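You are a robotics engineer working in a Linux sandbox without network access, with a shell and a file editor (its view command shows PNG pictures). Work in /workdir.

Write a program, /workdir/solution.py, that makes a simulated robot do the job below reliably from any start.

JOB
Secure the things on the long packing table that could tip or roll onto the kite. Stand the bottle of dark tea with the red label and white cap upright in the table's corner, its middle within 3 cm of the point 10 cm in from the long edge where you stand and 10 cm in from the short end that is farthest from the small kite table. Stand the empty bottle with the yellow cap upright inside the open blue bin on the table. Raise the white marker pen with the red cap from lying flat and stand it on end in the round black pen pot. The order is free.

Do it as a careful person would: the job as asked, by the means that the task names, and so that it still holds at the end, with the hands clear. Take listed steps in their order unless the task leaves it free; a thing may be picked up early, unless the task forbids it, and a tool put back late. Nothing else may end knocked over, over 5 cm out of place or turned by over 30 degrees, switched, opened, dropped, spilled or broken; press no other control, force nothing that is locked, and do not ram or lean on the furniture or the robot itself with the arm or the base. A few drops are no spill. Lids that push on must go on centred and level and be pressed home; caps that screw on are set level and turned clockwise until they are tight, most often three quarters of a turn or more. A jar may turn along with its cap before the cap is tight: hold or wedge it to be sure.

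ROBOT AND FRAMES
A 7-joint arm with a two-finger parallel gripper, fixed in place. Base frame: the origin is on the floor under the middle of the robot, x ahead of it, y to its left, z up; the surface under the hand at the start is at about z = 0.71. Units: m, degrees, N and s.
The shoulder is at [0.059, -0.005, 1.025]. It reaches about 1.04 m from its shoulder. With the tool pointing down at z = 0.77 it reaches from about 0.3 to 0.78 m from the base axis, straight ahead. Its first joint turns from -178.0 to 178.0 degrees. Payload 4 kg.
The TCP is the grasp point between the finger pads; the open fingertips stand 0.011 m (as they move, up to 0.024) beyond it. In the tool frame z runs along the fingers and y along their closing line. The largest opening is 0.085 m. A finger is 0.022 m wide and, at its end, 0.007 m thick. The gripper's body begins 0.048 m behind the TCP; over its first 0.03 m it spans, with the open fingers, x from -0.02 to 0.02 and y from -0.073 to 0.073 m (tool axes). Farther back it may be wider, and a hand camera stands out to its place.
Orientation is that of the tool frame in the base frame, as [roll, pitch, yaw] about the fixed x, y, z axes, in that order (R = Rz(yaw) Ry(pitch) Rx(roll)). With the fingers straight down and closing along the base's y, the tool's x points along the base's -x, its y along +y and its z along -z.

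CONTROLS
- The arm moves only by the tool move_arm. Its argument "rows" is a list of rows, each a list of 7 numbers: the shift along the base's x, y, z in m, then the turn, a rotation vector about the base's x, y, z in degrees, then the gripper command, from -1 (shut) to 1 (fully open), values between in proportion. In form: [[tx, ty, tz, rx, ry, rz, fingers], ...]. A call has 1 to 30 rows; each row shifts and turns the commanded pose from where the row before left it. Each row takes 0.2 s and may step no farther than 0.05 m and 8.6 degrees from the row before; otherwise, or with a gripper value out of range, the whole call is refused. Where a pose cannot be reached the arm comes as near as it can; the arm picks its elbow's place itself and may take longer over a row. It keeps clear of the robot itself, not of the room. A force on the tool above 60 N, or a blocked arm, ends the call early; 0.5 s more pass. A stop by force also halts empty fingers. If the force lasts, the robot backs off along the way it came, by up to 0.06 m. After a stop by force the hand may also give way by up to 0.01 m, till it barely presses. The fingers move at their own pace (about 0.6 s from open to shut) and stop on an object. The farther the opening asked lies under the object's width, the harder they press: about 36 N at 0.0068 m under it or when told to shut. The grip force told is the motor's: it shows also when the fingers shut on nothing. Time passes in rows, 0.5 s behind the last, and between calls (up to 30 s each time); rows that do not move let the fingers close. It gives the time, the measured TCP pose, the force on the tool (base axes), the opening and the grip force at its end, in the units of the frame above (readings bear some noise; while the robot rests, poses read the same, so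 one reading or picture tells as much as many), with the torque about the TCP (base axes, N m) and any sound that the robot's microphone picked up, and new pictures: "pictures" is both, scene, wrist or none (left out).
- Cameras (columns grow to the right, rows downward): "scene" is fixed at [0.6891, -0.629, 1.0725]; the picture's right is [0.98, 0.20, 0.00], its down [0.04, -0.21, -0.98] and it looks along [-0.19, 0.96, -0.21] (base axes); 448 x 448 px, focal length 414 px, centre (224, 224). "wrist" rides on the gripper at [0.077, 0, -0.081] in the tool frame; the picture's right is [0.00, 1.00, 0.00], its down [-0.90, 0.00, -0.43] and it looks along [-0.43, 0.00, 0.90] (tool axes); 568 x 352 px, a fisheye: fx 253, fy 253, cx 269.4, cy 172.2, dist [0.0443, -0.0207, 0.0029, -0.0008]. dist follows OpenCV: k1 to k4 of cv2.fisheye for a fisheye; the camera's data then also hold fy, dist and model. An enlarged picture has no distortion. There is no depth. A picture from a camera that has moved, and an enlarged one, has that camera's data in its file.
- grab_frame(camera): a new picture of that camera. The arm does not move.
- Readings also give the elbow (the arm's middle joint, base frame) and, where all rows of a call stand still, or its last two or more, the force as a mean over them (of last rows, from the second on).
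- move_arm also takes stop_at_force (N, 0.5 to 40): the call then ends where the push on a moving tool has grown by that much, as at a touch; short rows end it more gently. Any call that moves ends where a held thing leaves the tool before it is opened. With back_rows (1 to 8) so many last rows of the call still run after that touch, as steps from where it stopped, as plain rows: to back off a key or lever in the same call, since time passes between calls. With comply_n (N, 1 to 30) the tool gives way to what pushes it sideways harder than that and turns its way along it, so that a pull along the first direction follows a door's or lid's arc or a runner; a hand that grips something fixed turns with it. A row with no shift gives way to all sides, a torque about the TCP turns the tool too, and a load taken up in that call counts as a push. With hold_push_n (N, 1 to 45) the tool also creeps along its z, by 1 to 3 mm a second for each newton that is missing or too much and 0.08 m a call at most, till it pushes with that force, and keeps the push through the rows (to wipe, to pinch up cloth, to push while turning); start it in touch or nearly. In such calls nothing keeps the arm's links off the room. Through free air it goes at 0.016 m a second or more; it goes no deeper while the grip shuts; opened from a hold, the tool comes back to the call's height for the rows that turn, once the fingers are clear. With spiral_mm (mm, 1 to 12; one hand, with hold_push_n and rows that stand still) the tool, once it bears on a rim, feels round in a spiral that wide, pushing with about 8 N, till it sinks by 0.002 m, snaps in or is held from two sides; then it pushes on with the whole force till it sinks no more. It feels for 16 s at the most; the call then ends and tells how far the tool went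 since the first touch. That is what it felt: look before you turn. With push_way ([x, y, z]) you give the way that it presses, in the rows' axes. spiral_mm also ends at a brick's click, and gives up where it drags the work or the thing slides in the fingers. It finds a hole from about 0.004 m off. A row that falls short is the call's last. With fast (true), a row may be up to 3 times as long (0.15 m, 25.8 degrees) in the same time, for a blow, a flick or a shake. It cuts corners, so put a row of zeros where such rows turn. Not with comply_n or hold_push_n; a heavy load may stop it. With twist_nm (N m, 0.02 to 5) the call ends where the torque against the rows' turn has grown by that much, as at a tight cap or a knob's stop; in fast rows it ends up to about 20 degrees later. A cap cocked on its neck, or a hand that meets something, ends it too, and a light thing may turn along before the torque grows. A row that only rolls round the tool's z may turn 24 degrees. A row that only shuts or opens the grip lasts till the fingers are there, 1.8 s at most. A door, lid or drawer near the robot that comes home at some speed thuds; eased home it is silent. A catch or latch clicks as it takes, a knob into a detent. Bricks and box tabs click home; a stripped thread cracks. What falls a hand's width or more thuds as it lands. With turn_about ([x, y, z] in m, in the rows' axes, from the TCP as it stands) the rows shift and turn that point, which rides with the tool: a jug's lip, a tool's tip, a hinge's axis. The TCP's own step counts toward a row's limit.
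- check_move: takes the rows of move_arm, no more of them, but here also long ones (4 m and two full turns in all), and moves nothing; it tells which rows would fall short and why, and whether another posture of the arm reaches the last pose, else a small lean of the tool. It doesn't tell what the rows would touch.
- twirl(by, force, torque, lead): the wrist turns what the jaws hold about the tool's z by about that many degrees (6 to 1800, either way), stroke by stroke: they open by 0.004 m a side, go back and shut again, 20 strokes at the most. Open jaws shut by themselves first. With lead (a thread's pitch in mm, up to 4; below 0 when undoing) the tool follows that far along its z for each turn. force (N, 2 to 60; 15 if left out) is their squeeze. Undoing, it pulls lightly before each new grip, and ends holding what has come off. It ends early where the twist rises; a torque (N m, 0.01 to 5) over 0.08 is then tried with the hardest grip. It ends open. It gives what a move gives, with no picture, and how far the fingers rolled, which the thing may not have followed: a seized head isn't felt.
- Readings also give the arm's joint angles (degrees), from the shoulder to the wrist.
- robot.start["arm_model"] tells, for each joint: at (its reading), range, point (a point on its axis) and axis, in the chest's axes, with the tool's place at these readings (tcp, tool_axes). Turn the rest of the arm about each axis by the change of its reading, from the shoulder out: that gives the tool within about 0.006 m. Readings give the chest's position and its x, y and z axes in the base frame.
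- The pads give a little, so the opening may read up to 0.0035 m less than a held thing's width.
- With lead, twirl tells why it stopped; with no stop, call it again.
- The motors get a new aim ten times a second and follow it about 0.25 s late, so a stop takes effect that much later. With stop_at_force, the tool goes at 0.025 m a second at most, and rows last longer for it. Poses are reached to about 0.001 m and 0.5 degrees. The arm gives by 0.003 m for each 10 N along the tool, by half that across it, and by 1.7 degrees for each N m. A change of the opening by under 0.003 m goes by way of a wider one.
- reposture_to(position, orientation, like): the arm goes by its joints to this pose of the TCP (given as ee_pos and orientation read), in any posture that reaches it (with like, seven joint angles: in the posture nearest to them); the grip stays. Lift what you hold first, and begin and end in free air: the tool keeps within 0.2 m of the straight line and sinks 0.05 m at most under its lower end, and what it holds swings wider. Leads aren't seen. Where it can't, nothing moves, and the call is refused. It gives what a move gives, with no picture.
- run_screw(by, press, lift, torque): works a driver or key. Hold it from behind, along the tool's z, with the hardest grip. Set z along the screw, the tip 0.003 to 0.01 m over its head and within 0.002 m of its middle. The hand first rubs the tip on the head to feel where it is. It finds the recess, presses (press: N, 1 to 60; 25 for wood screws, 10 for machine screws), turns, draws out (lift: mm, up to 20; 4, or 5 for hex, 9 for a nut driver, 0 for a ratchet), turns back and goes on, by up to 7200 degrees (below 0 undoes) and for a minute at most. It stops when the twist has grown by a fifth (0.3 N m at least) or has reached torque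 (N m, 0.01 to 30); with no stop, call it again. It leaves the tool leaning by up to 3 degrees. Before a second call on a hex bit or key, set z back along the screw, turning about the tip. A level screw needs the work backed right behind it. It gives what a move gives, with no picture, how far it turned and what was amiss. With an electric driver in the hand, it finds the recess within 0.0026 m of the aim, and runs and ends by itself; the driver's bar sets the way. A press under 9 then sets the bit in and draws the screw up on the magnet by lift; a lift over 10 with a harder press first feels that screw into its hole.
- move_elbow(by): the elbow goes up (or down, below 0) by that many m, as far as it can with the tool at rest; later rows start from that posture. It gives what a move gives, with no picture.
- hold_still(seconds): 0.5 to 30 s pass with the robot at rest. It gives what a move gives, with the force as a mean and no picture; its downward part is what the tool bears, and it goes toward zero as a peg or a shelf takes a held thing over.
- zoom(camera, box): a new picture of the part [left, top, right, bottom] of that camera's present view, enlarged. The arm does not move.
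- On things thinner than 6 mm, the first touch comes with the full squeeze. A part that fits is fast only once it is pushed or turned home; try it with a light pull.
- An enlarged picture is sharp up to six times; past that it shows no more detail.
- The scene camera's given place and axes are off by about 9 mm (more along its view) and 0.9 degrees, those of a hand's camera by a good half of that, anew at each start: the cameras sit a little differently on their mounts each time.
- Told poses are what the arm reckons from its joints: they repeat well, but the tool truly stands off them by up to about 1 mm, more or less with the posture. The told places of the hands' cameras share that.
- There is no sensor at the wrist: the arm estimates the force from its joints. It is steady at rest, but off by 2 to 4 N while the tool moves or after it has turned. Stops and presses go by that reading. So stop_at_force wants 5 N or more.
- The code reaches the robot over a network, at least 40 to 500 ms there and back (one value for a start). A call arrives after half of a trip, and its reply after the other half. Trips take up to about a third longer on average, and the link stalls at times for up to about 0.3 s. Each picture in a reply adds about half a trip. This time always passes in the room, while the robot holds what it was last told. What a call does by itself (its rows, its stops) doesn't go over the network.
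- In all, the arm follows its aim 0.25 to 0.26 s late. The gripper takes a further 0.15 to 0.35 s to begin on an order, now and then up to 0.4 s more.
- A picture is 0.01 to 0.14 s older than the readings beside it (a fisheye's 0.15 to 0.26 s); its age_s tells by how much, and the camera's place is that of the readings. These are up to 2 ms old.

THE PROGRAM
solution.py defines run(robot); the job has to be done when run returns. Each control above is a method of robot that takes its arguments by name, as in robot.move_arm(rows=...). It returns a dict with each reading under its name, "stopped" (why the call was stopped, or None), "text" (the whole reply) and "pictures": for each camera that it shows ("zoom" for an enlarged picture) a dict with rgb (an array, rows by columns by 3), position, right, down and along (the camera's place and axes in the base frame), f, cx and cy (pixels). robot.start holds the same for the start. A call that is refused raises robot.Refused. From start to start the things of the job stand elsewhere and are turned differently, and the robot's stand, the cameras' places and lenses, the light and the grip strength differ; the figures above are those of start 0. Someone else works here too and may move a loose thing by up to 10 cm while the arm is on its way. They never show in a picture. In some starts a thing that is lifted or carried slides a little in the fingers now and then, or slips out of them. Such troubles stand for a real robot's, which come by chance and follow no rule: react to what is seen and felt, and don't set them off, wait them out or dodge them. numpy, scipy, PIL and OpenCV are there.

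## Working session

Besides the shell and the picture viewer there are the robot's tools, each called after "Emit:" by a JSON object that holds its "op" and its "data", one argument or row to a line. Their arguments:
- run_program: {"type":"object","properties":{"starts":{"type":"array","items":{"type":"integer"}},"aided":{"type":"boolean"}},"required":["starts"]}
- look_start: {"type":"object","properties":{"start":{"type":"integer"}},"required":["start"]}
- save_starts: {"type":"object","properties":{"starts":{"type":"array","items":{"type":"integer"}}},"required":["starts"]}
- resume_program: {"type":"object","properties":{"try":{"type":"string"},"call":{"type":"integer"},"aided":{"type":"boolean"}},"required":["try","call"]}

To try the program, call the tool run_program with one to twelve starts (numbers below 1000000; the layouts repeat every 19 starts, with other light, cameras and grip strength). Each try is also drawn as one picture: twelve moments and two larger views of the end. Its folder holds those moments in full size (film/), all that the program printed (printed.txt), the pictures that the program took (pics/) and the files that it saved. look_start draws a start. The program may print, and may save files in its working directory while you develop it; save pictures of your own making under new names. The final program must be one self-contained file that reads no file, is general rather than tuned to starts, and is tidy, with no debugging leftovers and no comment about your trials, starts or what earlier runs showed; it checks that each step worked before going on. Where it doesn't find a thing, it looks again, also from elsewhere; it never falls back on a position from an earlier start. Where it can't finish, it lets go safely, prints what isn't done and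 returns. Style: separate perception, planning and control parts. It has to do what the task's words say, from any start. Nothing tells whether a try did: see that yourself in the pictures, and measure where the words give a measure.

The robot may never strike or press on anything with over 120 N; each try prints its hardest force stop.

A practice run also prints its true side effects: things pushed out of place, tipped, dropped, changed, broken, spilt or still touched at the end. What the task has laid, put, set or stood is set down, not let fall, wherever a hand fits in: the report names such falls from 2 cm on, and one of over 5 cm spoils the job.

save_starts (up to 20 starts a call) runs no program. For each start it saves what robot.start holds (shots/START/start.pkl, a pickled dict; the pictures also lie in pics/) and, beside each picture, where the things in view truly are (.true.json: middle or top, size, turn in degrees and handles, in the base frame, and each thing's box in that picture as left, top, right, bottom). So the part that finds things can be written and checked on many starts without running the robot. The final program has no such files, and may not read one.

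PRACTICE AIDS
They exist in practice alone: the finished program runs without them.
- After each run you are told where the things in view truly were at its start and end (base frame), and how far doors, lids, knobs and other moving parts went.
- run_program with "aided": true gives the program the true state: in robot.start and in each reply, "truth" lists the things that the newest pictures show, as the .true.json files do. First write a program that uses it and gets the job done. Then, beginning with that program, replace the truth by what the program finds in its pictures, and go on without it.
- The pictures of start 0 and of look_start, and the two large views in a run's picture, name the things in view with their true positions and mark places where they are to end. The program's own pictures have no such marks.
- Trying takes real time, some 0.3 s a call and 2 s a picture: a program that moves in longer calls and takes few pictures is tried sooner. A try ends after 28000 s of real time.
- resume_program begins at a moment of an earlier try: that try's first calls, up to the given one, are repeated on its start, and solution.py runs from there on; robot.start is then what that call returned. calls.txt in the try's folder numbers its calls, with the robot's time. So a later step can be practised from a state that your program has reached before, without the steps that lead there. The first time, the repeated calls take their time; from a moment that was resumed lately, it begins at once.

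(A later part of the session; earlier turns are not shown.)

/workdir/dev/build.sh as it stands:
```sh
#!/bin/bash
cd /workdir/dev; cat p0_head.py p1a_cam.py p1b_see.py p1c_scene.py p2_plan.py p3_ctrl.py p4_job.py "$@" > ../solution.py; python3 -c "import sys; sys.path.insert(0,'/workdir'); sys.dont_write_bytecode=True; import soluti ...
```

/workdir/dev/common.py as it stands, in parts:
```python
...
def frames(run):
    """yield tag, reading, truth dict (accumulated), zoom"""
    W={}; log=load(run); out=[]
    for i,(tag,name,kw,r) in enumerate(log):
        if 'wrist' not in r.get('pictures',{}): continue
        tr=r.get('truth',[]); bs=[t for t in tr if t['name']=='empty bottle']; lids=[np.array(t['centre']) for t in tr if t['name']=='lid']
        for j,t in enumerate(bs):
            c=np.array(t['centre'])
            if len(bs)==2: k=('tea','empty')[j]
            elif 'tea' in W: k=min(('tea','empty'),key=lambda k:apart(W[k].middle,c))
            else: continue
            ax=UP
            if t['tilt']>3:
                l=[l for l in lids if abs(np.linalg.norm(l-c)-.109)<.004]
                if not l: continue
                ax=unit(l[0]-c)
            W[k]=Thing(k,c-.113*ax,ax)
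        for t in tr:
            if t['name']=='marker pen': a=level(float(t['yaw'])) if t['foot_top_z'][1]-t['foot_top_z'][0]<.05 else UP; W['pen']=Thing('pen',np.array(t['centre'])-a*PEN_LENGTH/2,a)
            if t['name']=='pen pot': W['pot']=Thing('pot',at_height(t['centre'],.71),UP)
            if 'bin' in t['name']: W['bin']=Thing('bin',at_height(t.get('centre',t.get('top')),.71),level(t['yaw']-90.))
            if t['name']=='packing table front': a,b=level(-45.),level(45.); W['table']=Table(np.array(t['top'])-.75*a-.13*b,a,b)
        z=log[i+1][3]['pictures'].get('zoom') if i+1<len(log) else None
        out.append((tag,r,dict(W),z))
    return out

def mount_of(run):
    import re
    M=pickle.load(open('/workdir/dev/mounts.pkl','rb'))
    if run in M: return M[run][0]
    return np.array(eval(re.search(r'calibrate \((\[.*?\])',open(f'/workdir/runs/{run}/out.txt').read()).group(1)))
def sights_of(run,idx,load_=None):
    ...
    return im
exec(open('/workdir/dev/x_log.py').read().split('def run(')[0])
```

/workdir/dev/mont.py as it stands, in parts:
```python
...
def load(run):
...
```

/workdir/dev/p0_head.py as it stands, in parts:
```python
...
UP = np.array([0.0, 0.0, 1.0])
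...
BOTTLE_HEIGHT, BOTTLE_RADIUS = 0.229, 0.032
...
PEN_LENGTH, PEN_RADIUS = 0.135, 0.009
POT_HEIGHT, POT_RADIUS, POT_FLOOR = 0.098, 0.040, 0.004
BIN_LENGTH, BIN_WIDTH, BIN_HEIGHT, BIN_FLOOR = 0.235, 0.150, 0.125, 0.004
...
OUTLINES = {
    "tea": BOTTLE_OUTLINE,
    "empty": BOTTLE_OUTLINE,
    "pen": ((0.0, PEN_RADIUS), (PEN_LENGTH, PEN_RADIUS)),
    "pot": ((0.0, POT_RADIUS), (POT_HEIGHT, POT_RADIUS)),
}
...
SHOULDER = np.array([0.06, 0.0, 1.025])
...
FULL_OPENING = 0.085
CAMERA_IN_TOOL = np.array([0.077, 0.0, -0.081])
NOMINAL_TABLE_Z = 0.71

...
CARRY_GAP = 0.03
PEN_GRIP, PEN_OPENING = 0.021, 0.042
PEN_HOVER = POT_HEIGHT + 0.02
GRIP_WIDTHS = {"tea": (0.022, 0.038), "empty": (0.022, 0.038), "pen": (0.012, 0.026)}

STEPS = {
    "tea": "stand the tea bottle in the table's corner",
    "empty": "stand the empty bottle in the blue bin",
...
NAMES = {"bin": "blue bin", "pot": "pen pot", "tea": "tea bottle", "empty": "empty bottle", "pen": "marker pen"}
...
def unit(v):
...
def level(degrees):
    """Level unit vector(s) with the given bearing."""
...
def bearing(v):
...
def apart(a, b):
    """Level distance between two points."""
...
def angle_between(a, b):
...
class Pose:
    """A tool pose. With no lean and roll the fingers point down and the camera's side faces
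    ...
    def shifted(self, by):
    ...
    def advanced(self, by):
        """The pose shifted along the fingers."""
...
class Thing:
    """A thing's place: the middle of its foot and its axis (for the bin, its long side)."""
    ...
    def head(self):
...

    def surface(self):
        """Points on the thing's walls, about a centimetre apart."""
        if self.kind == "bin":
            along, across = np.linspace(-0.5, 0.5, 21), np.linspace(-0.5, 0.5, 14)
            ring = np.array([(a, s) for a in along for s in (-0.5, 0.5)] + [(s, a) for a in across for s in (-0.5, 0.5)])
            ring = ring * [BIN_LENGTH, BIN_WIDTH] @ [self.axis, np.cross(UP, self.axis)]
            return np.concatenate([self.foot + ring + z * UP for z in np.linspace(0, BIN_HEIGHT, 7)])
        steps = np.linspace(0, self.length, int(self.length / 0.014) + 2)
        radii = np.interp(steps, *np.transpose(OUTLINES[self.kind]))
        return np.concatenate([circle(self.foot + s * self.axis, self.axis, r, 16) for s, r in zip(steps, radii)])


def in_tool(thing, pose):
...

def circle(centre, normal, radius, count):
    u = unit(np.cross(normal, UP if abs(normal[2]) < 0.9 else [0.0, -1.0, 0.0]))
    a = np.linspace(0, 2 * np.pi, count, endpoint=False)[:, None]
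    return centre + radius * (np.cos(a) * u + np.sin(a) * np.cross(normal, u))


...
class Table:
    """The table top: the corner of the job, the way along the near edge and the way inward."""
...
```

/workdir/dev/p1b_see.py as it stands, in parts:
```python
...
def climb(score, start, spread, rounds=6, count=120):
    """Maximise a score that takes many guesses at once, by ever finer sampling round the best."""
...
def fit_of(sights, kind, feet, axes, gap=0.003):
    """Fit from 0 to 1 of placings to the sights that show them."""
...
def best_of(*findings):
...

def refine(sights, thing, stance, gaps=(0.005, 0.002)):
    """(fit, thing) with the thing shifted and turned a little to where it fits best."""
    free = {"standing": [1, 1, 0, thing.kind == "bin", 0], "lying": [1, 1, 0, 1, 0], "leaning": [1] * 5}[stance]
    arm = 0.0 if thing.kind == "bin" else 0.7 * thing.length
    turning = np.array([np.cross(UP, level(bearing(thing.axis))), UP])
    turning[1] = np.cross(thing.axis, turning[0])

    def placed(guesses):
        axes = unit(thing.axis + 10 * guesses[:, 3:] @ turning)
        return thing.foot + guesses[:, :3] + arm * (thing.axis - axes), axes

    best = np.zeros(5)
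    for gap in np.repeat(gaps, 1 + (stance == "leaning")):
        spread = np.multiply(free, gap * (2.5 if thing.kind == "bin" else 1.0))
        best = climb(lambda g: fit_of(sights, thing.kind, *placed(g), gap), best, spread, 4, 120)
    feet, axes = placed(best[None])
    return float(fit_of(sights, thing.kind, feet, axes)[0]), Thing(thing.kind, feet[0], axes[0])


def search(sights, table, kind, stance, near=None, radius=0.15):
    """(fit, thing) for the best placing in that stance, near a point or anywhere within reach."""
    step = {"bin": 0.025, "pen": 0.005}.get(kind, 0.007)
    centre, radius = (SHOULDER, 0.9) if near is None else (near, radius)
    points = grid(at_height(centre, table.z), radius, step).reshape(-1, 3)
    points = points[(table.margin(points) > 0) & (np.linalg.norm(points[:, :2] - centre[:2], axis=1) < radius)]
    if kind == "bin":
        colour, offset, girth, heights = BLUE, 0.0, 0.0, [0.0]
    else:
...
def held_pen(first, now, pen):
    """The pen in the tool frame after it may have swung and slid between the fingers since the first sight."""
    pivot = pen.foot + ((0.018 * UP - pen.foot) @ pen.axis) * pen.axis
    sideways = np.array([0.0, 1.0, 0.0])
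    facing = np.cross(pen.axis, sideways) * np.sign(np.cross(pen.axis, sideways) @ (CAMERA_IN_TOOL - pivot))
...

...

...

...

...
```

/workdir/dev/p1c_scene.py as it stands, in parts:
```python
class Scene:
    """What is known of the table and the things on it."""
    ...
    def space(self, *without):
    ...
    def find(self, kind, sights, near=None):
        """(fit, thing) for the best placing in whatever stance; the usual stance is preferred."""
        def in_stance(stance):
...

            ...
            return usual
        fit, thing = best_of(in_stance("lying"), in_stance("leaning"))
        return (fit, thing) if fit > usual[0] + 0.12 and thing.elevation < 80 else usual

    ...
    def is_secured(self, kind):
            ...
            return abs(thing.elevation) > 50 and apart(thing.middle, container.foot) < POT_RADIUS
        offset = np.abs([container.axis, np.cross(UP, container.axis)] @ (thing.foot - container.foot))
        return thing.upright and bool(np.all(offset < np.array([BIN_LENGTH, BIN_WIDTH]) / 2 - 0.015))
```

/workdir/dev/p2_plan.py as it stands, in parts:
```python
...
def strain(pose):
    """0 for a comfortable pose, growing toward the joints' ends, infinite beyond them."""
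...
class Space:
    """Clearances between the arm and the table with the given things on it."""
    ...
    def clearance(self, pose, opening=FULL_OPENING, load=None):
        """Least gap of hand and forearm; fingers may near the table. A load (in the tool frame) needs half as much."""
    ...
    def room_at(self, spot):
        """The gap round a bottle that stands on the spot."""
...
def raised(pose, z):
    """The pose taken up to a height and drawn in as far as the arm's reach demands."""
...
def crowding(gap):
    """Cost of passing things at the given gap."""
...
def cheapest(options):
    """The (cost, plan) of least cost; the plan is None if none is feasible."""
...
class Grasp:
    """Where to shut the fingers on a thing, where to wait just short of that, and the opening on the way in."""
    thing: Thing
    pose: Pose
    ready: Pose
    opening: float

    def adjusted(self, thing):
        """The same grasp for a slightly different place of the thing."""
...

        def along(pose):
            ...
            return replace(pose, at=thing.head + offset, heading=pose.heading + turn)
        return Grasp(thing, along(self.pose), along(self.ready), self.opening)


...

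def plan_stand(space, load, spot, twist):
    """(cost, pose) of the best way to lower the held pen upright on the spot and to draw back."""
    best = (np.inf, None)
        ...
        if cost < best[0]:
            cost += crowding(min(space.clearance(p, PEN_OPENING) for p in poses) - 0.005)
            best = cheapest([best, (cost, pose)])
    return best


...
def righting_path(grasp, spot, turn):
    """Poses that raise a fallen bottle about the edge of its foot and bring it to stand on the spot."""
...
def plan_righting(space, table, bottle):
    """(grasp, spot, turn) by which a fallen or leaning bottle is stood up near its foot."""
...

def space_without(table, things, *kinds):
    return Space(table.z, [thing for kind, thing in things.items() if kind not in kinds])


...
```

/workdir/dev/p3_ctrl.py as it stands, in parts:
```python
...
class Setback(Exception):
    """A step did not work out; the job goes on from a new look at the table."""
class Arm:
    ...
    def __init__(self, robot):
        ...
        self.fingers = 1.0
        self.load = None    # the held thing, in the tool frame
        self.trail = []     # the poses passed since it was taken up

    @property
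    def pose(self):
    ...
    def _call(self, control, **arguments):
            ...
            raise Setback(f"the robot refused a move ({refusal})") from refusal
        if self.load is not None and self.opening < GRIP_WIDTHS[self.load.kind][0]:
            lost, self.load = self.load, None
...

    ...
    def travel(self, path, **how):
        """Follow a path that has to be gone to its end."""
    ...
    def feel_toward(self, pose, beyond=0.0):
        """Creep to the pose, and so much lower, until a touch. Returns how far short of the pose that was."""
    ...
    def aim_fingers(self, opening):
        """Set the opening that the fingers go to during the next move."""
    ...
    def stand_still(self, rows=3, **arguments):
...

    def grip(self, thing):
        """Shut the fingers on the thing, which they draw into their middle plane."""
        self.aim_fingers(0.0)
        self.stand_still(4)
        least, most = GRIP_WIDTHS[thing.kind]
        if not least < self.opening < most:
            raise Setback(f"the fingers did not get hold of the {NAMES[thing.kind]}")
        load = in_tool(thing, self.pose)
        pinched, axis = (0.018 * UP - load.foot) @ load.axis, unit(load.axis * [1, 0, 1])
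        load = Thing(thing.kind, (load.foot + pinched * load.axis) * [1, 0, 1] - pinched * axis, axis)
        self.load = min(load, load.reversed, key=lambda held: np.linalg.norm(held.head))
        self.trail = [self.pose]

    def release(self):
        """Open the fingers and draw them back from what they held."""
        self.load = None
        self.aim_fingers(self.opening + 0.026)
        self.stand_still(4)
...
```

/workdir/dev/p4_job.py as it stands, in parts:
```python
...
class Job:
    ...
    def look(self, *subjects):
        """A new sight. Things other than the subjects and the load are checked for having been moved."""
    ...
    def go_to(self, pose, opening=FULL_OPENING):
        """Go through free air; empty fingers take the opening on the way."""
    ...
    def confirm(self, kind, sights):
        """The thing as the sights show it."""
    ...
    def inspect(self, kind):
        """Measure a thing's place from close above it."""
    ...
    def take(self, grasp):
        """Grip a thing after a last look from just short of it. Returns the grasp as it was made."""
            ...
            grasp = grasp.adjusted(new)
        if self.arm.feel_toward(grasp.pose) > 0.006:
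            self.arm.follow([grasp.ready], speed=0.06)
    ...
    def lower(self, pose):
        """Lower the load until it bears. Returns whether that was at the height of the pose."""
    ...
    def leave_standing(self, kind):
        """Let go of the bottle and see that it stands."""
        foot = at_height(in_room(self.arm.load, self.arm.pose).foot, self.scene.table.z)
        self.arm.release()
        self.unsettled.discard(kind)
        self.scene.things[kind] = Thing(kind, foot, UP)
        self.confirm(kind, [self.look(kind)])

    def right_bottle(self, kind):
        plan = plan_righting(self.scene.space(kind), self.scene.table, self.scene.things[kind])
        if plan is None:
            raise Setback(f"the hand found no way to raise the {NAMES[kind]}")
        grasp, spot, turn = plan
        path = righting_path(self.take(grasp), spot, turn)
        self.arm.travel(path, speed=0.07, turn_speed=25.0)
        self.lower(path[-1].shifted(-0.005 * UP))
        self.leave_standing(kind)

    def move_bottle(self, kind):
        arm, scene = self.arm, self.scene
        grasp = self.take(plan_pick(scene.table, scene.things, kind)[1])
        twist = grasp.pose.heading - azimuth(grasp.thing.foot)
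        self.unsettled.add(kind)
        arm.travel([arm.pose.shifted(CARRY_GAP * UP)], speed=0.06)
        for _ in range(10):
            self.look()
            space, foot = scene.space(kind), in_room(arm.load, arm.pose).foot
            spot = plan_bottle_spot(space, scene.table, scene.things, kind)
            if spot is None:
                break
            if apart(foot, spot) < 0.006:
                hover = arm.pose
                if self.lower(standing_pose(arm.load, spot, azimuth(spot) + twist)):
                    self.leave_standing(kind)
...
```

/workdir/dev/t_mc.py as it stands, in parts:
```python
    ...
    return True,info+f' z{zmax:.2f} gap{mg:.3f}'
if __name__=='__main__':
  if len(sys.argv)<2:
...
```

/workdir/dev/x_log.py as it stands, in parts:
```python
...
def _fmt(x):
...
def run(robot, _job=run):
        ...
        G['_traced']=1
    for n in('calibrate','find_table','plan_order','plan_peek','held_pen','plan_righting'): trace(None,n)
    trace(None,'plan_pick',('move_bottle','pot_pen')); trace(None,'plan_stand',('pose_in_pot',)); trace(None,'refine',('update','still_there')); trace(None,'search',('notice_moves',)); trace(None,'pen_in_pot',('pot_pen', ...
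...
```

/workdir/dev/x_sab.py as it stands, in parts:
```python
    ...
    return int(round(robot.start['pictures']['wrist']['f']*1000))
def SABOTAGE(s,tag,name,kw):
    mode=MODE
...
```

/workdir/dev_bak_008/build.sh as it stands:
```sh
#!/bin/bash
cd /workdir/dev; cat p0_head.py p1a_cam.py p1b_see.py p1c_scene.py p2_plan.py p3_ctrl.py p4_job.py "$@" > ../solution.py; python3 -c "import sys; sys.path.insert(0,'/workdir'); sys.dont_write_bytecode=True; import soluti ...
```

```bash
cd /workdir/dev && cat > t_lean.py <<'E'
from common import *
from common import _fmt
import re
def cases():
    for run in sorted(glob.glob('/workdir/runs/009*')+glob.glob('/workdir/runs/011*')+sum([glob.glob(f'/workdir/runs/{a}*') for a in sys.argv[1:]],[])):
        run=run.split('/')[-1]; L=load(run); txt=open(f'/workdir/runs/{run}/out.txt').read(); seen={}
        top=next((t['top'] for x in L for t in x[3].get('truth',[]) if t['name']=='packing table front'),None)
        a,b=level(-45.),level(45.); table=Table(np.array(top)-.75*a-.13*b,a,b)
        for m in re.finditer(r'^(\d+) t\d+ (inspect>confirm|survey>find|leave_standing>confirm) (empty|tea) ',txt,re.M):
            i=int(m.group(1)); what=m.group(2); kind=m.group(3)
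            idx=[i] if 'leave' in what else [j for j in range(i-7,i+1) if 'wrist' in L[j][3].get('pictures',{})][-(4 if 'survey' in what else 2):]
            tr=[t for j in range(max(0,i-2),min(len(L),i+1)) for t in L[j][3].get('truth',[]) if t.get('tilt',0)>8]
            c=[t for t in tr if t['name']=='empty bottle']; l=[t for t in tr if t['name']=='lid']
            if not(c and l) or kind not in txt[txt.find('SABOTAGE'):][:400] or seen.get(what,0)>=2: continue
            if (kind=='tea')!=('tea_' in open(f'/workdir/runs/{run}/out.txt').read()): continue
            seen[what]=seen.get(what,0)+1
            c,l=np.array(c[-1]['centre']),np.array(l[-1]['centre']); ax=unit(l-c)
            yield run,idx,what,table,Thing(kind,c-.113*ax,ax)
def one(c):
    run,idx,what,table,T=c; S=sights_of(run,idx); t=time.time()
    fit,th=Scene(table).find(T.kind,S,None if 'survey' in what else T.middle+.02)
    return f"{run} {idx[-1]} n{len(idx)} e{T.elevation:.0f} true {fit_of(S,T.kind,T.foot[None],T.axis[None])[0]:.2f} got {fit:.2f} head {1e3*np.linalg.norm(th.head-T.head):.0f} dz {1e3*(th.head-T.head)[2]:.0f} ang {angle_between(th.axis,T.axis):.1f} {time.time()-t:.1f}s"
if __name__=='__main__':
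    import multiprocessing as mp
    print('\n'.join(mp.Pool(4).map(one,list(cases()))))
E
nproc; OMP_NUM_THREADS=1 OPENBLAS_NUM_THREADS=1 python3 t_lean.py
```

```text
2
009_start3 49 n4 e0 true 0.63 got 0.69 head 5 dz 5 ang 0.3 2.5s
009_start3 55 n2 e0 true 0.77 got 0.78 head 13 dz 13 ang 4.1 1.4s
009_start8 53 n4 e0 true 0.81 got 0.84 head 3 dz 3 ang 0.9 2.4s
009_start8 59 n2 e0 true 0.83 got 0.85 head 3 dz 3 ang 0.7 1.3s
011_start0 47 n1 e31 true 0.81 got 0.84 head 6 dz 6 ang 0.5 0.8s
011_start0 53 n2 e31 true 0.80 got 0.85 head 3 dz 2 ang 1.2 1.4s
011_start2 46 n1 e16 true 0.73 got 0.78 head 4 dz 4 ang 2.2 0.7s
011_start2 52 n2 e16 true 0.73 got 0.82 head 4 dz 4 ang 2.2 1.4s
011_start2 67 n2 e16 true 0.77 got 0.81 head 8 dz 8 ang 3.7 1.4s
011_start3 45 n1 e71 true 0.90 got 0.93 head 15 dz 15 ang 1.2 0.7s
011_start3 51 n2 e71 true 0.87 got 0.87 head 2 dz 2 ang 1.1 1.6s
011_start4 30 n1 e13 true 0.70 got 0.80 head 4 dz 4 ang 2.2 0.6s
011_start4 36 n2 e13 true 0.88 got 0.89 head 6 dz 5 ang 2.3 1.4s
011_start4 51 n2 e13 true 0.82 got 0.84 head 4 dz 4 ang 0.5 1.2s
011_start8 49 n1 e71 true 0.83 got 0.86 head 11 dz 11 ang 0.6 0.6s
011_start8 77 n2 e71 true 0.91 got 0.93 head 5 dz 4 ang 1.2 1.5s
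011_start8 81 n2 e71 true 0.84 got 0.86 head 3 dz 2 ang 1.1 1.5s
011_start9 31 n1 e13 true 0.61 got 0.53 head 82 dz 76 ang 21.0 0.2s
011_start9 37 n2 e13 true 0.75 got 0.59 head 34 dz 32 ang 11.8 0.9s
011_start9 60 n2 e13 true 0.74 got 0.58 head 39 dz 35 ang 13.4 0.6s
```

```bash
cd /workdir/dev && cat > ed.py <<'E'
def sub(f,a,b):
    s=open(f).read(); assert s.count(a)==1,(f,a,s.count(a)); open(f,'w').write(s.replace(a,b))
def between(f,a,b,new):
    s=open(f).read(); i=s.index(a); j=s.index(b,i); open(f,'w').write(s[:i]+new+s[j:])
E
python3 - <<'E'
from ed import *
between('p1b_see.py','def refine(','def search(','''def refine(sights, thing, stance, gaps=(0.005, 0.002)):
    """(fit, thing) with the thing shifted and turned a little to where it fits best."""
    sideways = np.cross(UP, level(bearing(thing.axis)))
    if stance == "leaning":
        # The sights tell least about depth, so the steps along the line of sight are the longest.
        depth = 3 * unit(np.mean([s.eye for s in sights], axis=0) - thing.middle)
        shifts, turns = [*np.eye(3)[:2], depth], [sideways, np.cross(thing.axis, np.cross(depth, thing.axis))]
        turns.append(np.cross(thing.axis, sideways))
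        gaps = np.repeat(gaps, 2)
    else:
        shifts, turns = np.diag([1, 1, 0]), np.outer([stance == "lying" or thing.kind == "bin", 0, 0], sideways)
    arm, stride = (0.0, 2.5) if thing.kind == "bin" else (0.7 * thing.length, 1.0)

    def placed(guesses):
        axes = unit(thing.axis + 10 * guesses[:, 3:] @ turns)
        return thing.foot + guesses[:, :3] @ shifts + arm * (thing.axis - axes), axes

    best = np.zeros(6)
    for gap in gaps:
        best = climb(lambda g: fit_of(sights, thing.kind, *placed(g), gap), best, stride * gap, 4, 120)
    feet, axes = placed(best[None])
    return float(fit_of(sights, thing.kind, feet, axes)[0]), Thing(thing.kind, feet[0], axes[0])


''')
E
export OMP_NUM_THREADS=1 OPENBLAS_NUM_THREADS=1; sed -i 's/Pool(4)/Pool(2)/' t_lean.py; python3 t_lean.py | cut -d' ' -f1,2,4,6- | paste - - 
```

```text
009_start3 49 e0 0.63 got 0.69 head 4 dz 4 ang 0.7 1.2s	009_start3 55 e0 0.77 got 0.80 head 7 dz 7 ang 2.6 0.7s
009_start8 53 e0 0.81 got 0.84 head 5 dz 5 ang 0.4 1.2s	009_start8 59 e0 0.83 got 0.86 head 4 dz 4 ang 1.2 0.7s
011_start0 47 e31 0.81 got 0.84 head 14 dz 14 ang 2.3 0.3s	011_start0 53 e31 0.80 got 0.85 head 3 dz 2 ang 1.2 0.7s
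011_start2 46 e16 0.73 got 0.76 head 4 dz -4 ang 0.4 0.3s	011_start2 52 e16 0.73 got 0.81 head 5 dz 4 ang 3.2 0.6s
011_start2 67 e16 0.77 got 0.81 head 5 dz 5 ang 2.4 0.6s	011_start3 45 e71 0.90 got 0.93 head 15 dz 15 ang 1.3 0.3s
011_start3 51 e71 0.87 got 0.87 head 2 dz 2 ang 0.9 0.7s	011_start4 30 e13 0.70 got 0.83 head 13 dz 13 ang 3.9 0.3s
011_start4 36 e13 0.88 got 0.88 head 6 dz 5 ang 2.4 0.6s	011_start4 51 e13 0.82 got 0.84 head 2 dz 1 ang 0.7 0.6s
011_start8 49 e71 0.83 got 0.86 head 17 dz 16 ang 0.3 0.3s	011_start8 77 e71 0.91 got 0.93 head 7 dz 7 ang 1.0 0.7s
011_start8 81 e71 0.84 got 0.86 head 2 dz 2 ang 1.1 0.7s	011_start9 31 e13 0.61 got 0.68 head 8 dz 6 ang 3.1 0.2s
011_start9 37 e13 0.75 got 0.77 head 4 dz 3 ang 1.1 0.2s	011_start9 60 e13 0.74 got 0.79 head 2 dz 2 ang 1.1 0.3s
```

```bash
cd /workdir/dev && python3 - <<'E'
from ed import *
sub('p0_head.py','''GRIP_WIDTHS = {"tea": (0.022, 0.038), "empty": (0.022, 0.038), "pen": (0.012, 0.026)}
''','')
sub('p0_head.py','''    def surface(self):
''','''    def radius_at(self, distance):
        """The radius at a distance from the foot."""
        return np.interp(distance, *np.transpose(OUTLINES[self.kind]))

    def surface(self):
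''')
sub('p0_head.py','''        radii = np.interp(steps, *np.transpose(OUTLINES[self.kind]))
        return np.concatenate([circle(self.foot + s * self.axis, self.axis, r, 16) for s, r in zip(steps, radii)])
''','''        return np.concatenate([circle(self.foot + s * self.axis, self.axis, self.radius_at(s), 16) for s in steps])
''')
sub('p0_head.py','''def circle(centre''','''def over_bin(point, box):
    """Whether a point lies well within the bin's walls, seen from above."""
    offset = np.abs([box.axis, np.cross(UP, box.axis)] @ (point - box.foot))
    return bool(np.all(offset < np.array([BIN_LENGTH, BIN_WIDTH]) / 2 - 0.015))


def circle(centre''')
sub('p1c_scene.py','''        offset = np.abs([container.axis, np.cross(UP, container.axis)] @ (thing.foot - container.foot))
        return thing.upright and bool(np.all(offset < np.array([BIN_LENGTH, BIN_WIDTH]) / 2 - 0.015))
''','''        return thing.upright and over_bin(thing.foot, container)
''')
sub('p1c_scene.py','''        fit, thing = best_of(in_stance("lying"), in_stance("leaning"))
''','''        lying, leaning = in_stance("lying"), in_stance("leaning")
        fit, thing = leaning if leaning[0] > lying[0] + 0.05 else lying
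''')
sub('p3_ctrl.py','''        self.load = None    # the held thing, in the tool frame
        self.trail = []     # the poses passed since it was taken up
''','''        self.load = None      # the held thing, in the tool frame
        self.least_grip = 0.0  # the opening below which it is gone
        self.trail = []       # the poses passed since it was taken up
'''.replace("None      #","None       #").replace("[]       #","[]        #"))
sub('p3_ctrl.py','self.opening < GRIP_WIDTHS[self.load.kind][0]','self.opening < self.least_grip')
between('p3_ctrl.py','        least, most = GRIP_WIDTHS','        self.trail = [self.pose]','''        load = in_tool(thing, self.pose)
        pinched = (PAD_IN_TOOL - load.foot) @ load.axis
        width = 2 * thing.radius_at(pinched)
        self.least_grip = 0.7 * width
        if not self.least_grip < self.opening < width + 0.008:
            raise Setback(f"the fingers did not get hold of the {NAMES[thing.kind]}")
        axis = unit(load.axis * [1, 0, 1])
        load = Thing(thing.kind, (load.foot + pinched * load.axis) * [1, 0, 1] - pinched * axis, axis)
        self.load = load.reversed if thing.kind == "pen" and pinched < PEN_LENGTH / 2 else load
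''')
sub('p3_ctrl.py','''"""Shut the fingers on the thing, which they draw into their middle plane."""''','''"""Shut the fingers on the thing, which they draw into their middle plane. A pen's held end counts as its head."""''')
sub('p0_head.py','''NOMINAL_TABLE_Z =''','''PAD_IN_TOOL = np.array([0.0, 0.0, 0.018])
NOMINAL_TABLE_Z =''')
sub('p1b_see.py','(0.018 * UP - pen.foot)','(PAD_IN_TOOL - pen.foot)')
sub('p2_plan.py','''def plan_stand(space, load, spot, twist):
    """(cost, pose) of the best way to lower the held pen upright on the spot and to draw back."""''','''def plan_stand(space, load, spot, twist, opening=PEN_OPENING):
    """(cost, pose) of the best way to lower the load upright on the spot and to draw back."""''')
sub('p2_plan.py','space.clearance(p, PEN_OPENING) for p in poses) - 0.005','space.clearance(p, opening) for p in poses) - 0.005')
sub('p2_plan.py','''def space_without(''','''def plan_free_stand(space, table, load, start):
    """The tool pose that stands a held bottle on a free spot of the table near by, or None."""
    spots = [table.corner + a * table.along + b * table.inward for a in np.arange(0.1, 1.0, 0.05) for b in (0.1, 0.15, 0.2)]
    spots = [spot for spot in spots if space.room_at(spot) > 0.04 and 0.38 < apart(spot, SHOULDER) < 0.72]
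    stands = [plan_stand(space, load, spot, start.twist, FULL_OPENING) for spot in spots]
    return cheapest((cost + 3 * apart(spot, start.at), pose) for spot, (cost, pose) in zip(spots, stands))[1]


def plan_body_grasp(space, bottle, box):
    """A grasp from above round a fallen bottle's body, or None. In the bin the hand has to keep to its middle line."""
    confined = box is not None and over_bin(bottle.middle, box)
    guide = Thing("bin", box.foot, box.axis * np.sign(box.axis @ bottle.axis)) if confined else bottle
    across = level(bearing(guide.axis) + 90.0)
    opening, best = 0.08, (np.inf, None)
    for station, rise, lean, roll in itertools.product(
            np.arange(0.05, 0.16, 0.01), np.arange(0.005, 0.034, 0.004), (0, -15, 15, -30, 30), (0, -8, 8, -16, 16)):
        point = bottle.foot + station * bottle.axis
        aside = (point - guide.foot) @ across
        pose = Pose(point - aside * across, bearing(guide.axis), lean, roll).advanced(-rise)
        cost = (aside / 0.008) ** 2 + (rise / 0.02) ** 2 + abs(station - 0.11) / 0.05 + abs(lean) / 30 + abs(roll) / 10
        if abs(aside) < 0.02 and cost < best[0]:
            ready = pose.advanced(-0.08)
            cost += max(strain(pose), strain(ready)) + crowding(space.clearance(pose, 2 * BOTTLE_RADIUS)) / 2
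            best = cheapest([best, (cost, Grasp(bottle, pose, ready, opening))])
    return best[1]


def space_without(''')
between('p4_job.py','    def right_bottle','    def move_bottle','''    def right_bottle(self, kind):
        """Stand a fallen bottle up by its cap, or else by its body."""
        plan = plan_righting(self.scene.space(kind), self.scene.table, self.scene.things[kind])
        if plan is None:
            down = self.hoist_bottle(kind)
        else:
            grasp, spot, turn = plan
            path = righting_path(self.take(grasp), spot, turn)
            self.arm.travel(path, speed=0.07, turn_speed=25.0)
            down = path[-1].shifted(-0.005 * UP)
        self.lower(down)
        self.leave_standing(kind)

    def hoist_bottle(self, kind):
        """Lift a fallen bottle out and bring it upright over a free spot. Returns the pose to go down to."""
        arm, scene = self.arm, self.scene
        self.take(plan_body_grasp(scene.space(kind), scene.things[kind], scene.things.get("bin")))
        arm.travel([arm.pose.shifted(0.09 * UP), raised(arm.pose, arm.pose.at[2] + 0.17)], speed=0.05)
        down = plan_free_stand(scene.space(kind), scene.table, arm.load, arm.pose)
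        if down is None:
            raise Setback(f"there is no free spot to stand the {NAMES[kind]} on")
        self.go_to(down.shifted(CARRY_GAP * UP))
        return down

''')
E
grep -n GRIP_WIDTHS *.py; python3 - <<'E'
from common import *
from common import _fmt
a,b=level(-45.),level(45.)
for top,c,l,bn,yaw,others in (([.643,.064,.71],[.76,-.04,.772],[.793,-.141,.802],[.776,-.027,.71],127,[(.167,.499),(.32,.313)]),([.679,.099,.71],[.72,.058,.768],[.732,-.048,.793],[.719,.073,.71],97,[(.293,.387),(.346,.552)]),([.679,.099,.71],[.675,.018,.769],[.638,-.081,.794],[.682,.042,.71],48,[(.491,.177),(.382,.337)])):
    table=Table(np.array(top)-.75*a-.13*b,a,b); c=np.array(c); ax=unit(np.array(l)-c); B=Thing('empty',c-.113*ax,ax); box=Thing('bin',np.array(bn),level(float(yaw)))
    sp=Space(.71,[box,Thing('tea',np.r_[others[0],.71],UP),Thing('pot',np.r_[others[1],.71],UP)])
    t=time.time(); g=plan_body_grasp(sp,B,box)
    if g: ld=in_tool(B,g.pose); s=(PAD_IN_TOOL-ld.foot)@ld.axis; ld2=Thing('empty',ld.foot*[1,0,1],unit(ld.axis*[1,0,1])); print(_fmt(g),'station',round(s,3),ld.foot+s*ld.axis,_fmt(plan_free_stand(sp,table,ld2,g.pose)),round(time.time()-t,1))
    else: print(None)
E
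```

```text
GP[0.747, 0.011, 0.763]/t-54l0r0 station 0.055 [-0.004  0.003  0.006] P[0.655, 0.153, 0.768]/t-75l73r-0 0.5
GP[0.72, 0.061, 0.772]/t-88l0r0 station 0.107 [-0.003  0.001  0.006] P[0.229, 0.573, 0.821]/t-75l77r-0 0.5
GP[0.681, 0.041, 0.769]/t-136l0r0 station 0.086 [-0.004 -0.001  0.006] P[0.619, 0.258, 0.795]/t-75l76r0 0.4
```

```bash
cd /workdir/dev && python3 - <<'E'
from ed import *
sub('p2_plan.py','''    """Where to shut the fingers on a thing, where to wait just short of that, and the opening on the way in."""
    thing: Thing
    pose: Pose
    ready: Pose
    opening: float
''','''    thing: Thing
    pose: Pose           # where the fingers shut
    ready: Pose          # where the hand waits, just short of that
    opening: float       # of the fingers on the way in
    deeper: float = 0.0  # how much lower the hand goes if nothing stops it
''')
sub('p2_plan.py','return Grasp(thing, along(self.pose), along(self.ready), self.opening)','return replace(self, thing=thing, pose=along(self.pose), ready=along(self.ready))')
sub('p2_plan.py','crowding(space.clearance(pose, 2 * BOTTLE_RADIUS)) / 2','crowding(space.clearance(pose, opening - 0.006)) / 2')
sub('p2_plan.py','''(cost, Grasp(bottle, pose, ready, opening))])
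    return best[1]''','''(cost, Grasp(bottle, pose, ready, opening, rise - 0.009))])
    return best[1]''')
sub('p2_plan.py','np.arange(0.005, 0.034, 0.004)','np.arange(0.009, 0.034, 0.003)')
sub('x_log.py',"'plan_righting')","'plan_righting','plan_body_grasp','plan_free_stand')")
E
./build.sh x_log.py; grep -n "sab\|SABOT" /workdir/runs/011_start{2,4,9}/out.txt; for s in 2 4 9; do grep -m1 "leave_standing>confirm empty" /workdir/runs/011_start$s/out.txt | cut -c1-20; done; sed -n 45,50p /workdir/runs/011_start2/calls.txt
```

```text
ok 3.13.1
/workdir/runs/011_start2/out.txt:33:   SABOTAGE lean -66.96644346197246
/workdir/runs/011_start4/out.txt:19:   SABOTAGE lean -57.9245775633642
/workdir/runs/011_start9/out.txt:19:   SABOTAGE lean -60.89869563433411
46 t129 leave_standi
30 t71 leave_standin
31 t83 leave_standin
45 127.8 s move_arm
46 129.0 s move_arm
47 131.7 s move_arm
48 132.9 s move_arm
49 135.8 s move_arm
50 137.0 s move_arm
```

Emit:
{"op": "resume_program", "data": {
  "try": "011_start2",
  "call": 49,
  "aided": true
}}

```text
start 2: the program ran to its end; ended at 965 s after 275 calls; force stops 0; side effects: empty bottle tipped; picture: runs/013_start2/film.png
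truly, at the start (base frame, m): empty bottle middle [0.221, 0.366, 0.823], turned -114.0 degrees; packing table front top [0.643, 0.064, 0.71], turned -45.0 degrees; empty bottle middle [0.414, 0.179, 0.823], turned -75.0 degrees; parts bin top [0.776, -0.027, 0.714], turned -143.0 degrees; marker pen middle [0.503, 0.395, 0.719], turned -87.0 degrees; pen pot middle [0.319, 0.313, 0.759], turned -158.0 degrees; lid middle [0.414, 0.179, 0.932], turned -75.0 degrees; lid middle [0.221, 0.366, 0.932], turned -114.0 degrees
truly, at the end (base frame, m): empty bottle middle [0.167, 0.499, 0.823], turned -102.0 degrees; packing table front top [0.643, 0.064, 0.71], turned -45.0 degrees; empty bottle middle [0.776, -0.032, 0.746], turned 18.0 degrees; parts bin top [0.78, -0.028, 0.714], turned -137.0 degrees; marker pen middle [0.32, 0.311, 0.781], turned -6.0 degrees; pen pot middle [0.32, 0.313, 0.759], turned -158.0 degrees; lid middle [0.167, 0.499, 0.932], turned -102.0 degrees
Looking again, since the fingers did not get hold of the empty bottle.
Looking again, since the hand found no room for a grasp.
Looking again, since the hand found no room for a grasp.
Looking again, since the marker pen is no longer where it was.
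Looking again, since the hand found no room for a grasp.
Looking again, since the hand found no room for a grasp.
Looking again, since the hand found no room for a grasp.
Looking again, since the hand found no room for a grasp.
Looking again, since the hand found no room for a grasp.
Looking again, since the hand found no room for a grasp.
Looking again, since the hand found no room for a grasp.
Looking again, since the hand found no room for a grasp.
Looking again, since the hand found no room for a grasp.
Not done: stand the empty bottle in the blue bin.
```

Emit:
{"op": "resume_program", "data": {
  "try": "011_start4",
  "call": 33,
  "aided": true
}}

```text
start 4: the program ran to its end; ended at 357 s after 108 calls; force stops 0; side effects: empty bottle broken; picture: runs/014_start4/film.png
truly, at the start (base frame, m): empty bottle middle [0.293, 0.387, 0.823], turned 117.0 degrees; packing table front top [0.679, 0.099, 0.71], turned -45.0 degrees; empty bottle middle [0.513, 0.237, 0.823], turned -25.0 degrees; marker pen middle [0.566, 0.446, 0.719], turned 67.0 degrees; pen pot middle [0.346, 0.552, 0.759], turned 138.0 degrees; lid middle [0.293, 0.387, 0.932], turned 117.0 degrees; lid middle [0.513, 0.237, 0.932], turned -25.0 degrees
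truly, at the end (base frame, m): empty bottle middle [0.196, 0.534, 0.823], turned 134.0 degrees; packing table front top [0.679, 0.099, 0.71], turned -45.0 degrees; empty bottle middle [0.718, 0.075, 0.827], turned 33.0 degrees; marker pen middle [0.345, 0.554, 0.781], turned -18.0 degrees; pen pot middle [0.346, 0.552, 0.759], turned 138.0 degrees; lid middle [0.196, 0.534, 0.932], turned 134.0 degrees
Looking again, since the empty bottle is no longer between the fingers.
Both bottles and the pen stand in their places.
```

Emit:
{"op": "resume_program", "data": {
  "try": "011_start9",
  "call": 34,
  "aided": true
}}

```text
start 9: the program ran to its end; ended at 388 s after 115 calls; force stops 0; side effects: empty bottle broken; picture: runs/015_start9/film.png
truly, at the start (base frame, m): empty bottle middle [0.491, 0.177, 0.823], turned 122.0 degrees; empty bottle middle [0.514, 0.295, 0.823], turned -150.0 degrees; marker pen middle [0.624, 0.384, 0.719], turned -46.0 degrees; pen pot middle [0.382, 0.337, 0.759], turned -177.0 degrees; lid middle [0.514, 0.295, 0.932], turned -150.0 degrees
truly, at the end (base frame, m): empty bottle middle [0.199, 0.537, 0.823], turned 176.0 degrees; packing table front top [0.679, 0.099, 0.71], turned -45.0 degrees; empty bottle middle [0.678, 0.039, 0.827], turned 168.0 degrees; marker pen middle [0.383, 0.336, 0.781], turned 130.0 degrees; pen pot middle [0.382, 0.337, 0.759], turned -177.0 degrees; lid middle [0.199, 0.537, 0.932], turned 176.0 degrees
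Looking again, since the empty bottle was not seen where it was expected.
Both bottles and the pen stand in their places.
```

```bash
cd /workdir/dev && for r in 013_start2 014_start4 015_start9; do grep -m1 -B2 -A9 plan_body_grasp ../runs/$r/out.txt | grep -v "survey>" | cut -c1-175; echo; done; python3 - <<'E'
from common import *
for run in ('013_start2','014_start4','015_start9'):
    L=load(run)
    for i,(tag,name,kw,r) in enumerate(L[:70]):
        if 'hoist' in tag and 'look' not in tag: print(run,i,tag[-22:],r['ee_pos'],r['gripper_width'],r['grip_force'],r['force'],r.get('heard') or '')
E
```

```text
19 t184 inspect>confirm empty empty@[0.761, -0.043, 0.771]/b-72e18
19 t184 right_bottle>plan_righting None
19 t184 hoist_bottle>plan_body_grasp GP[0.759, -0.006, 0.793]/t-52l0r0
22 t196 take>feel_toward 0.001
Looking again, since the fingers did not get hold of the empty bottle.
   [call 24 withdraw.rise t 200.7 stopped in row 3: the held thing left the too  [0.7601, -0.0055, 0.8105] 0.0 [1.3, 0.5, 3.0] ]
36 t241 update>refine standing (0.738 bin@[0.782, -0.03, 0.772]/b133e0)

19 t118 inspect>confirm empty empty@[0.72, 0.058, 0.771]/b-84e12
19 t118 right_bottle>plan_righting None
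19 t118 hoist_bottle>plan_body_grasp GP[0.722, 0.053, 0.793]/t-87l0r0
22 t131 take>feel_toward 0.001
   [call 23 right_bottle.hoist_bottle.take.grip t 133.4  crack [0.7222, 0.0534, 0.7943] 0.0512 [-0.9, -0.5, 2.9] ]
24 t138 hoist_bottle>plan_free_stand P[0.208, 0.574, 0.835]/t-77l77r-0
   [call 27 right_bottle.lower.feel_toward t 151.8 stopped in row 11: the force on the tool chan  [0.208, 0.5733, 0.8366] 0.0404 [0.2, -0.7, 0.3] ]
Looking again, since the empty bottle is no longer between the fingers.

23 t143 inspect>confirm empty empty@[0.674, 0.017, 0.769]/b-111e15
23 t143 right_bottle>plan_righting None
23 t143 hoist_bottle>plan_body_grasp GP[0.674, 0.035, 0.793]/t-135l0r0
26 t160 take>feel_toward 0.001
   [call 27 right_bottle.hoist_bottle.take.grip t 162.3  crack [0.6759, 0.0353, 0.7956] 0.0499 [1.6, 0.1, 5.6] ]
28 t167 hoist_bottle>plan_free_stand P[0.605, 0.279, 0.816]/t-78l74r0
   [call 30 right_bottle.lower.feel_toward t 175.5 stopped in row 11: the force on the tool chan  [0.6051, 0.2787, 0.8171] 0.0496 [-0.4, -1.0, 1.1] ]
30 t176 lower>feel_toward 0.001
33 t181 notice_moves>search bin standing (0.770 bin@[0.652, -0.031, 0.772]/b119e0)
33 t181 update>refine standing (0.218 empty@[0.616, 0.254, 0.824])
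33 t181 update>find empty (0.352 empty@[0.724, 0.047, 0.742]/b108e0)
33 t181 leave_standing>confirm empty empty@[0.724, 0.047, 0.742]/b108e0

013_start2 20 ttle.take.go_to.travel [0.7595, -0.0066, 0.8726] 0.0804 0.0 [-0.8, -2.0, -0.5] 
013_start2 22 ottle.take.feel_toward [0.7599, -0.0059, 0.7931] 0.0804 0.6 [-1.2, -0.3, 2.1] 
013_start2 23 hoist_bottle.take.grip [0.7616, -0.0063, 0.7992] 0.0 34.2 [1.5, 0.3, 6.4] 
014_start4 20 ttle.take.go_to.travel [0.7221, 0.0533, 0.8723] 0.0804 0.0 [-1.9, 0.2, -0.9] 
014_start4 22 ottle.take.feel_toward [0.7219, 0.0537, 0.7928] 0.0804 0.1 [1.5, -0.7, 0.1] 
014_start4 23 hoist_bottle.take.grip [0.7222, 0.0534, 0.7943] 0.0512 27.5 [-0.9, -0.5, 2.9] crack
014_start4 24 le.hoist_bottle.travel [0.7218, 0.053, 0.9614] 0.0512 26.2 [-1.0, -1.9, -2.3] 
014_start4 25 st_bottle.go_to.travel [0.3986, 0.4385, 1.0932] 0.0472 28.8 [-0.2, 1.2, -2.5] 
014_start4 26 st_bottle.go_to.travel [0.2081, 0.5735, 0.865] 0.0448 29.7 [-0.8, -0.4, 1.3] 
015_start9 24 ttle.take.go_to.travel [0.6741, 0.0344, 0.8727] 0.0803 0.0 [-0.3, 2.4, -0.5] 
015_start9 26 ottle.take.feel_toward [0.6749, 0.0348, 0.7926] 0.0803 0.2 [2.6, -1.5, 2.1] 
015_start9 27 hoist_bottle.take.grip [0.6759, 0.0353, 0.7956] 0.0499 30.4 [1.6, 0.1, 5.6] crack
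015_start9 28 le.hoist_bottle.travel [0.6747, 0.0348, 0.9622] 0.0499 30.0 [0.6, -2.9, 1.0] 
015_start9 29 st_bottle.go_to.travel [0.6056, 0.2789, 0.8468] 0.0496 30.0 [-0.3, -2.3, 1.2] 
```

```bash
cd /workdir/dev && python3 - <<'E'
from ed import *
between('p3_ctrl.py','    def grip(self','        axis = unit(load.axis * [1, 0, 1])','''    def squeeze(self, width, force):
        """Close in on a thing of about that width, little by little, until the fingers press with the force."""
        for opening in np.arange(width + 0.002, 0.7 * width - 0.004, -0.001):
            self.aim_fingers(opening)
            if self.stand_still(4)["grip_force"] > force:
                break

    def grip(self, thing):
        """Shut the fingers on the thing, which they draw into their middle plane. A pen's held end counts as its head."""
        load = in_tool(thing, self.pose)
        pinched = (PAD_IN_TOOL - load.foot) @ load.axis
        width = 2 * thing.radius_at(pinched)
        if width > 0.05:
            self.squeeze(width, BODY_SQUEEZE[thing.kind])
        else:
            self.aim_fingers(0.0)
            self.stand_still(4)
        self.least_grip = 0.7 * width
        if not self.least_grip < self.opening < width + 0.008:
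            raise Setback(f"the fingers did not get hold of the {NAMES[thing.kind]}")
''')
sub('p0_head.py','''PEN_HOVER = POT_HEIGHT + 0.02
''','''PEN_HOVER = POT_HEIGHT + 0.02

# The squeeze on a bottle's thin wall (N); caps and the pen bear the full grip.
BODY_SQUEEZE = {"tea": 12.0, "empty": 3.5}
''')
sub('p4_job.py','self.arm.feel_toward(grasp.pose) > 0.006','self.arm.feel_toward(grasp.pose, grasp.deeper) > 0.006')
sub('p4_job.py','''        """Let go of the bottle and see that it stands."""
''','')
sub('p4_job.py','''        self.scene.things[kind] = Thing(kind, foot, UP)
        self.confirm(kind, [self.look(kind)])
''','''        self.scene.things[kind] = Thing(kind, foot, UP)
''')
sub('p4_job.py','''        self.lower(down)
        self.leave_standing(kind)
''','''        self.lower(down)
        self.leave_standing(kind)
        self.inspect(kind)
''')
sub('p4_job.py','''                    self.leave_standing(kind)
                    return
''','''                    self.leave_standing(kind)
                    self.confirm(kind, [self.look(kind)])
                    return
''')
E
./build.sh x_log.py; cat > t_h.py <<'E'
from common import *
for run in sys.argv[1:]:
    L=load(run); n=0
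    for i,(tag,name,kw,r) in enumerate(L[:90]):
        if ('hoist' in tag or 'right_bottle.lower' in tag) and 'look' not in tag and not('squeeze' in tag and 'squeeze' in L[i+2][0]) and n<9: n+=1; print(run[4:],i,tag[-16:],r['ee_pos'],round((kw['rows'][-1][-1]+1)*42.5,1),r['gripper_width'],r['grip_force'],r['force'],r.get('heard') or '',(r['stopped'] or '')[18:40])
E
```

```text
ok 3.13.1
```

Emit:
{"op": "resume_program", "data": {
  "try": "011_start2",
  "call": 49,
  "aided": true
}}

```text
start 2: the program ran to its end; ended at 1034 s after 302 calls; force stops 0; side effects: empty bottle tipped; picture: runs/016_start2/film.png
truly, at the start (base frame, m): empty bottle middle [0.221, 0.366, 0.823], turned -114.0 degrees; packing table front top [0.643, 0.064, 0.71], turned -45.0 degrees; empty bottle middle [0.414, 0.179, 0.823], turned -75.0 degrees; parts bin top [0.776, -0.027, 0.714], turned -143.0 degrees; marker pen middle [0.503, 0.395, 0.719], turned -87.0 degrees; pen pot middle [0.319, 0.313, 0.759], turned -158.0 degrees; lid middle [0.414, 0.179, 0.932], turned -75.0 degrees; lid middle [0.221, 0.366, 0.932], turned -114.0 degrees
truly, at the end (base frame, m): empty bottle middle [0.167, 0.499, 0.823], turned -102.0 degrees; packing table front top [0.643, 0.064, 0.71], turned -45.0 degrees; empty bottle middle [0.767, -0.035, 0.745], turned 13.0 degrees; parts bin top [0.771, -0.031, 0.714], turned -141.0 degrees; marker pen middle [0.321, 0.312, 0.781], turned -6.0 degrees; pen pot middle [0.319, 0.313, 0.759], turned -158.0 degrees; lid middle [0.167, 0.499, 0.932], turned -102.0 degrees
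Looking again, since the fingers did not get hold of the empty bottle.
Looking again, since the hand found no room for a grasp.
Looking again, since the hand found no room for a grasp.
Looking again, since the marker pen is no longer where it was.
Looking again, since the hand found no room for a grasp.
Looking again, since the hand found no room for a grasp.
Looking again, since the hand found no room for a grasp.
Looking again, since the hand found no room for a grasp.
Looking again, since the hand found no room for a grasp.
Looking again, since the hand found no room for a grasp.
Looking again, since the hand found no room for a grasp.
Looking again, since the hand found no room for a grasp.
Looking again, since the hand found no room for a grasp.
Not done: stand the empty bottle in the blue bin.
```

Emit:
{"op": "resume_program", "data": {
  "try": "011_start4",
  "call": 33,
  "aided": true
}}

```text
start 4: the program ran to its end; ended at 454 s after 151 calls; force stops 0; side effects: none; picture: runs/017_start4/film.png
truly, at the start (base frame, m): empty bottle middle [0.293, 0.387, 0.823], turned 117.0 degrees; packing table front top [0.679, 0.099, 0.71], turned -45.0 degrees; empty bottle middle [0.513, 0.237, 0.823], turned -25.0 degrees; marker pen middle [0.566, 0.446, 0.719], turned 67.0 degrees; pen pot middle [0.346, 0.552, 0.759], turned 138.0 degrees; lid middle [0.293, 0.387, 0.932], turned 117.0 degrees; lid middle [0.513, 0.237, 0.932], turned -25.0 degrees
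truly, at the end (base frame, m): empty bottle middle [0.195, 0.535, 0.823], turned 134.0 degrees; packing table front top [0.679, 0.099, 0.71], turned -45.0 degrees; empty bottle middle [0.717, 0.074, 0.827], turned 10.0 degrees; marker pen middle [0.345, 0.553, 0.781], turned -40.0 degrees; pen pot middle [0.346, 0.552, 0.759], turned 138.0 degrees; lid middle [0.195, 0.535, 0.932], turned 134.0 degrees
Looking again, since the marker pen is no longer between the fingers.
Looking again, since the marker pen is no longer between the fingers.
Both bottles and the pen stand in their places.
```

Emit:
{"op": "resume_program", "data": {
  "try": "011_start9",
  "call": 34,
  "aided": true
}}

```text
start 9: the program ran to its end; ended at 1214 s after 463 calls; force stops 0; side effects: empty bottle tipped; empty bottle tipped; parts bin was pushed out of place; parts bin was dropped, not set down; picture: runs/018_start9/film.png
truly, at the start (base frame, m): empty bottle middle [0.491, 0.177, 0.823], turned 122.0 degrees; empty bottle middle [0.514, 0.295, 0.823], turned -150.0 degrees; marker pen middle [0.624, 0.384, 0.719], turned -46.0 degrees; pen pot middle [0.382, 0.337, 0.759], turned -177.0 degrees; lid middle [0.514, 0.295, 0.932], turned -150.0 degrees
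truly, at the end (base frame, m): empty bottle middle [0.541, -0.298, 0.032], turned -172.0 degrees; packing table front top [0.679, 0.099, 0.71], turned -45.0 degrees; empty bottle middle [0.047, 0.633, 0.031], turned -157.0 degrees; parts bin top [0.105, 0.422, 0.004], turned -114.0 degrees; marker pen middle [0.415, 0.364, 0.781], turned 129.0 degrees; pen pot middle [0.414, 0.365, 0.759], turned 169.0 degrees
Looking again, since a move ended early (stopped in row 7: the held thing left the tool; the commanded pose is
The blue bin was not found.
The pen pot was not found.
Looking again, since the tea bottle is no longer where it was.
The empty bottle was not found.
Looking again, since the tea bottle was not seen where it was expected.
The blue bin was not found.
The tea bottle was not found.
The empty bottle was not found.
The blue bin was not found.
The tea bottle was not found.
The empty bottle was not found.
Not done: stand the tea bottle in the table's corner.
Not done: stand the empty bottle in the blue bin.
```

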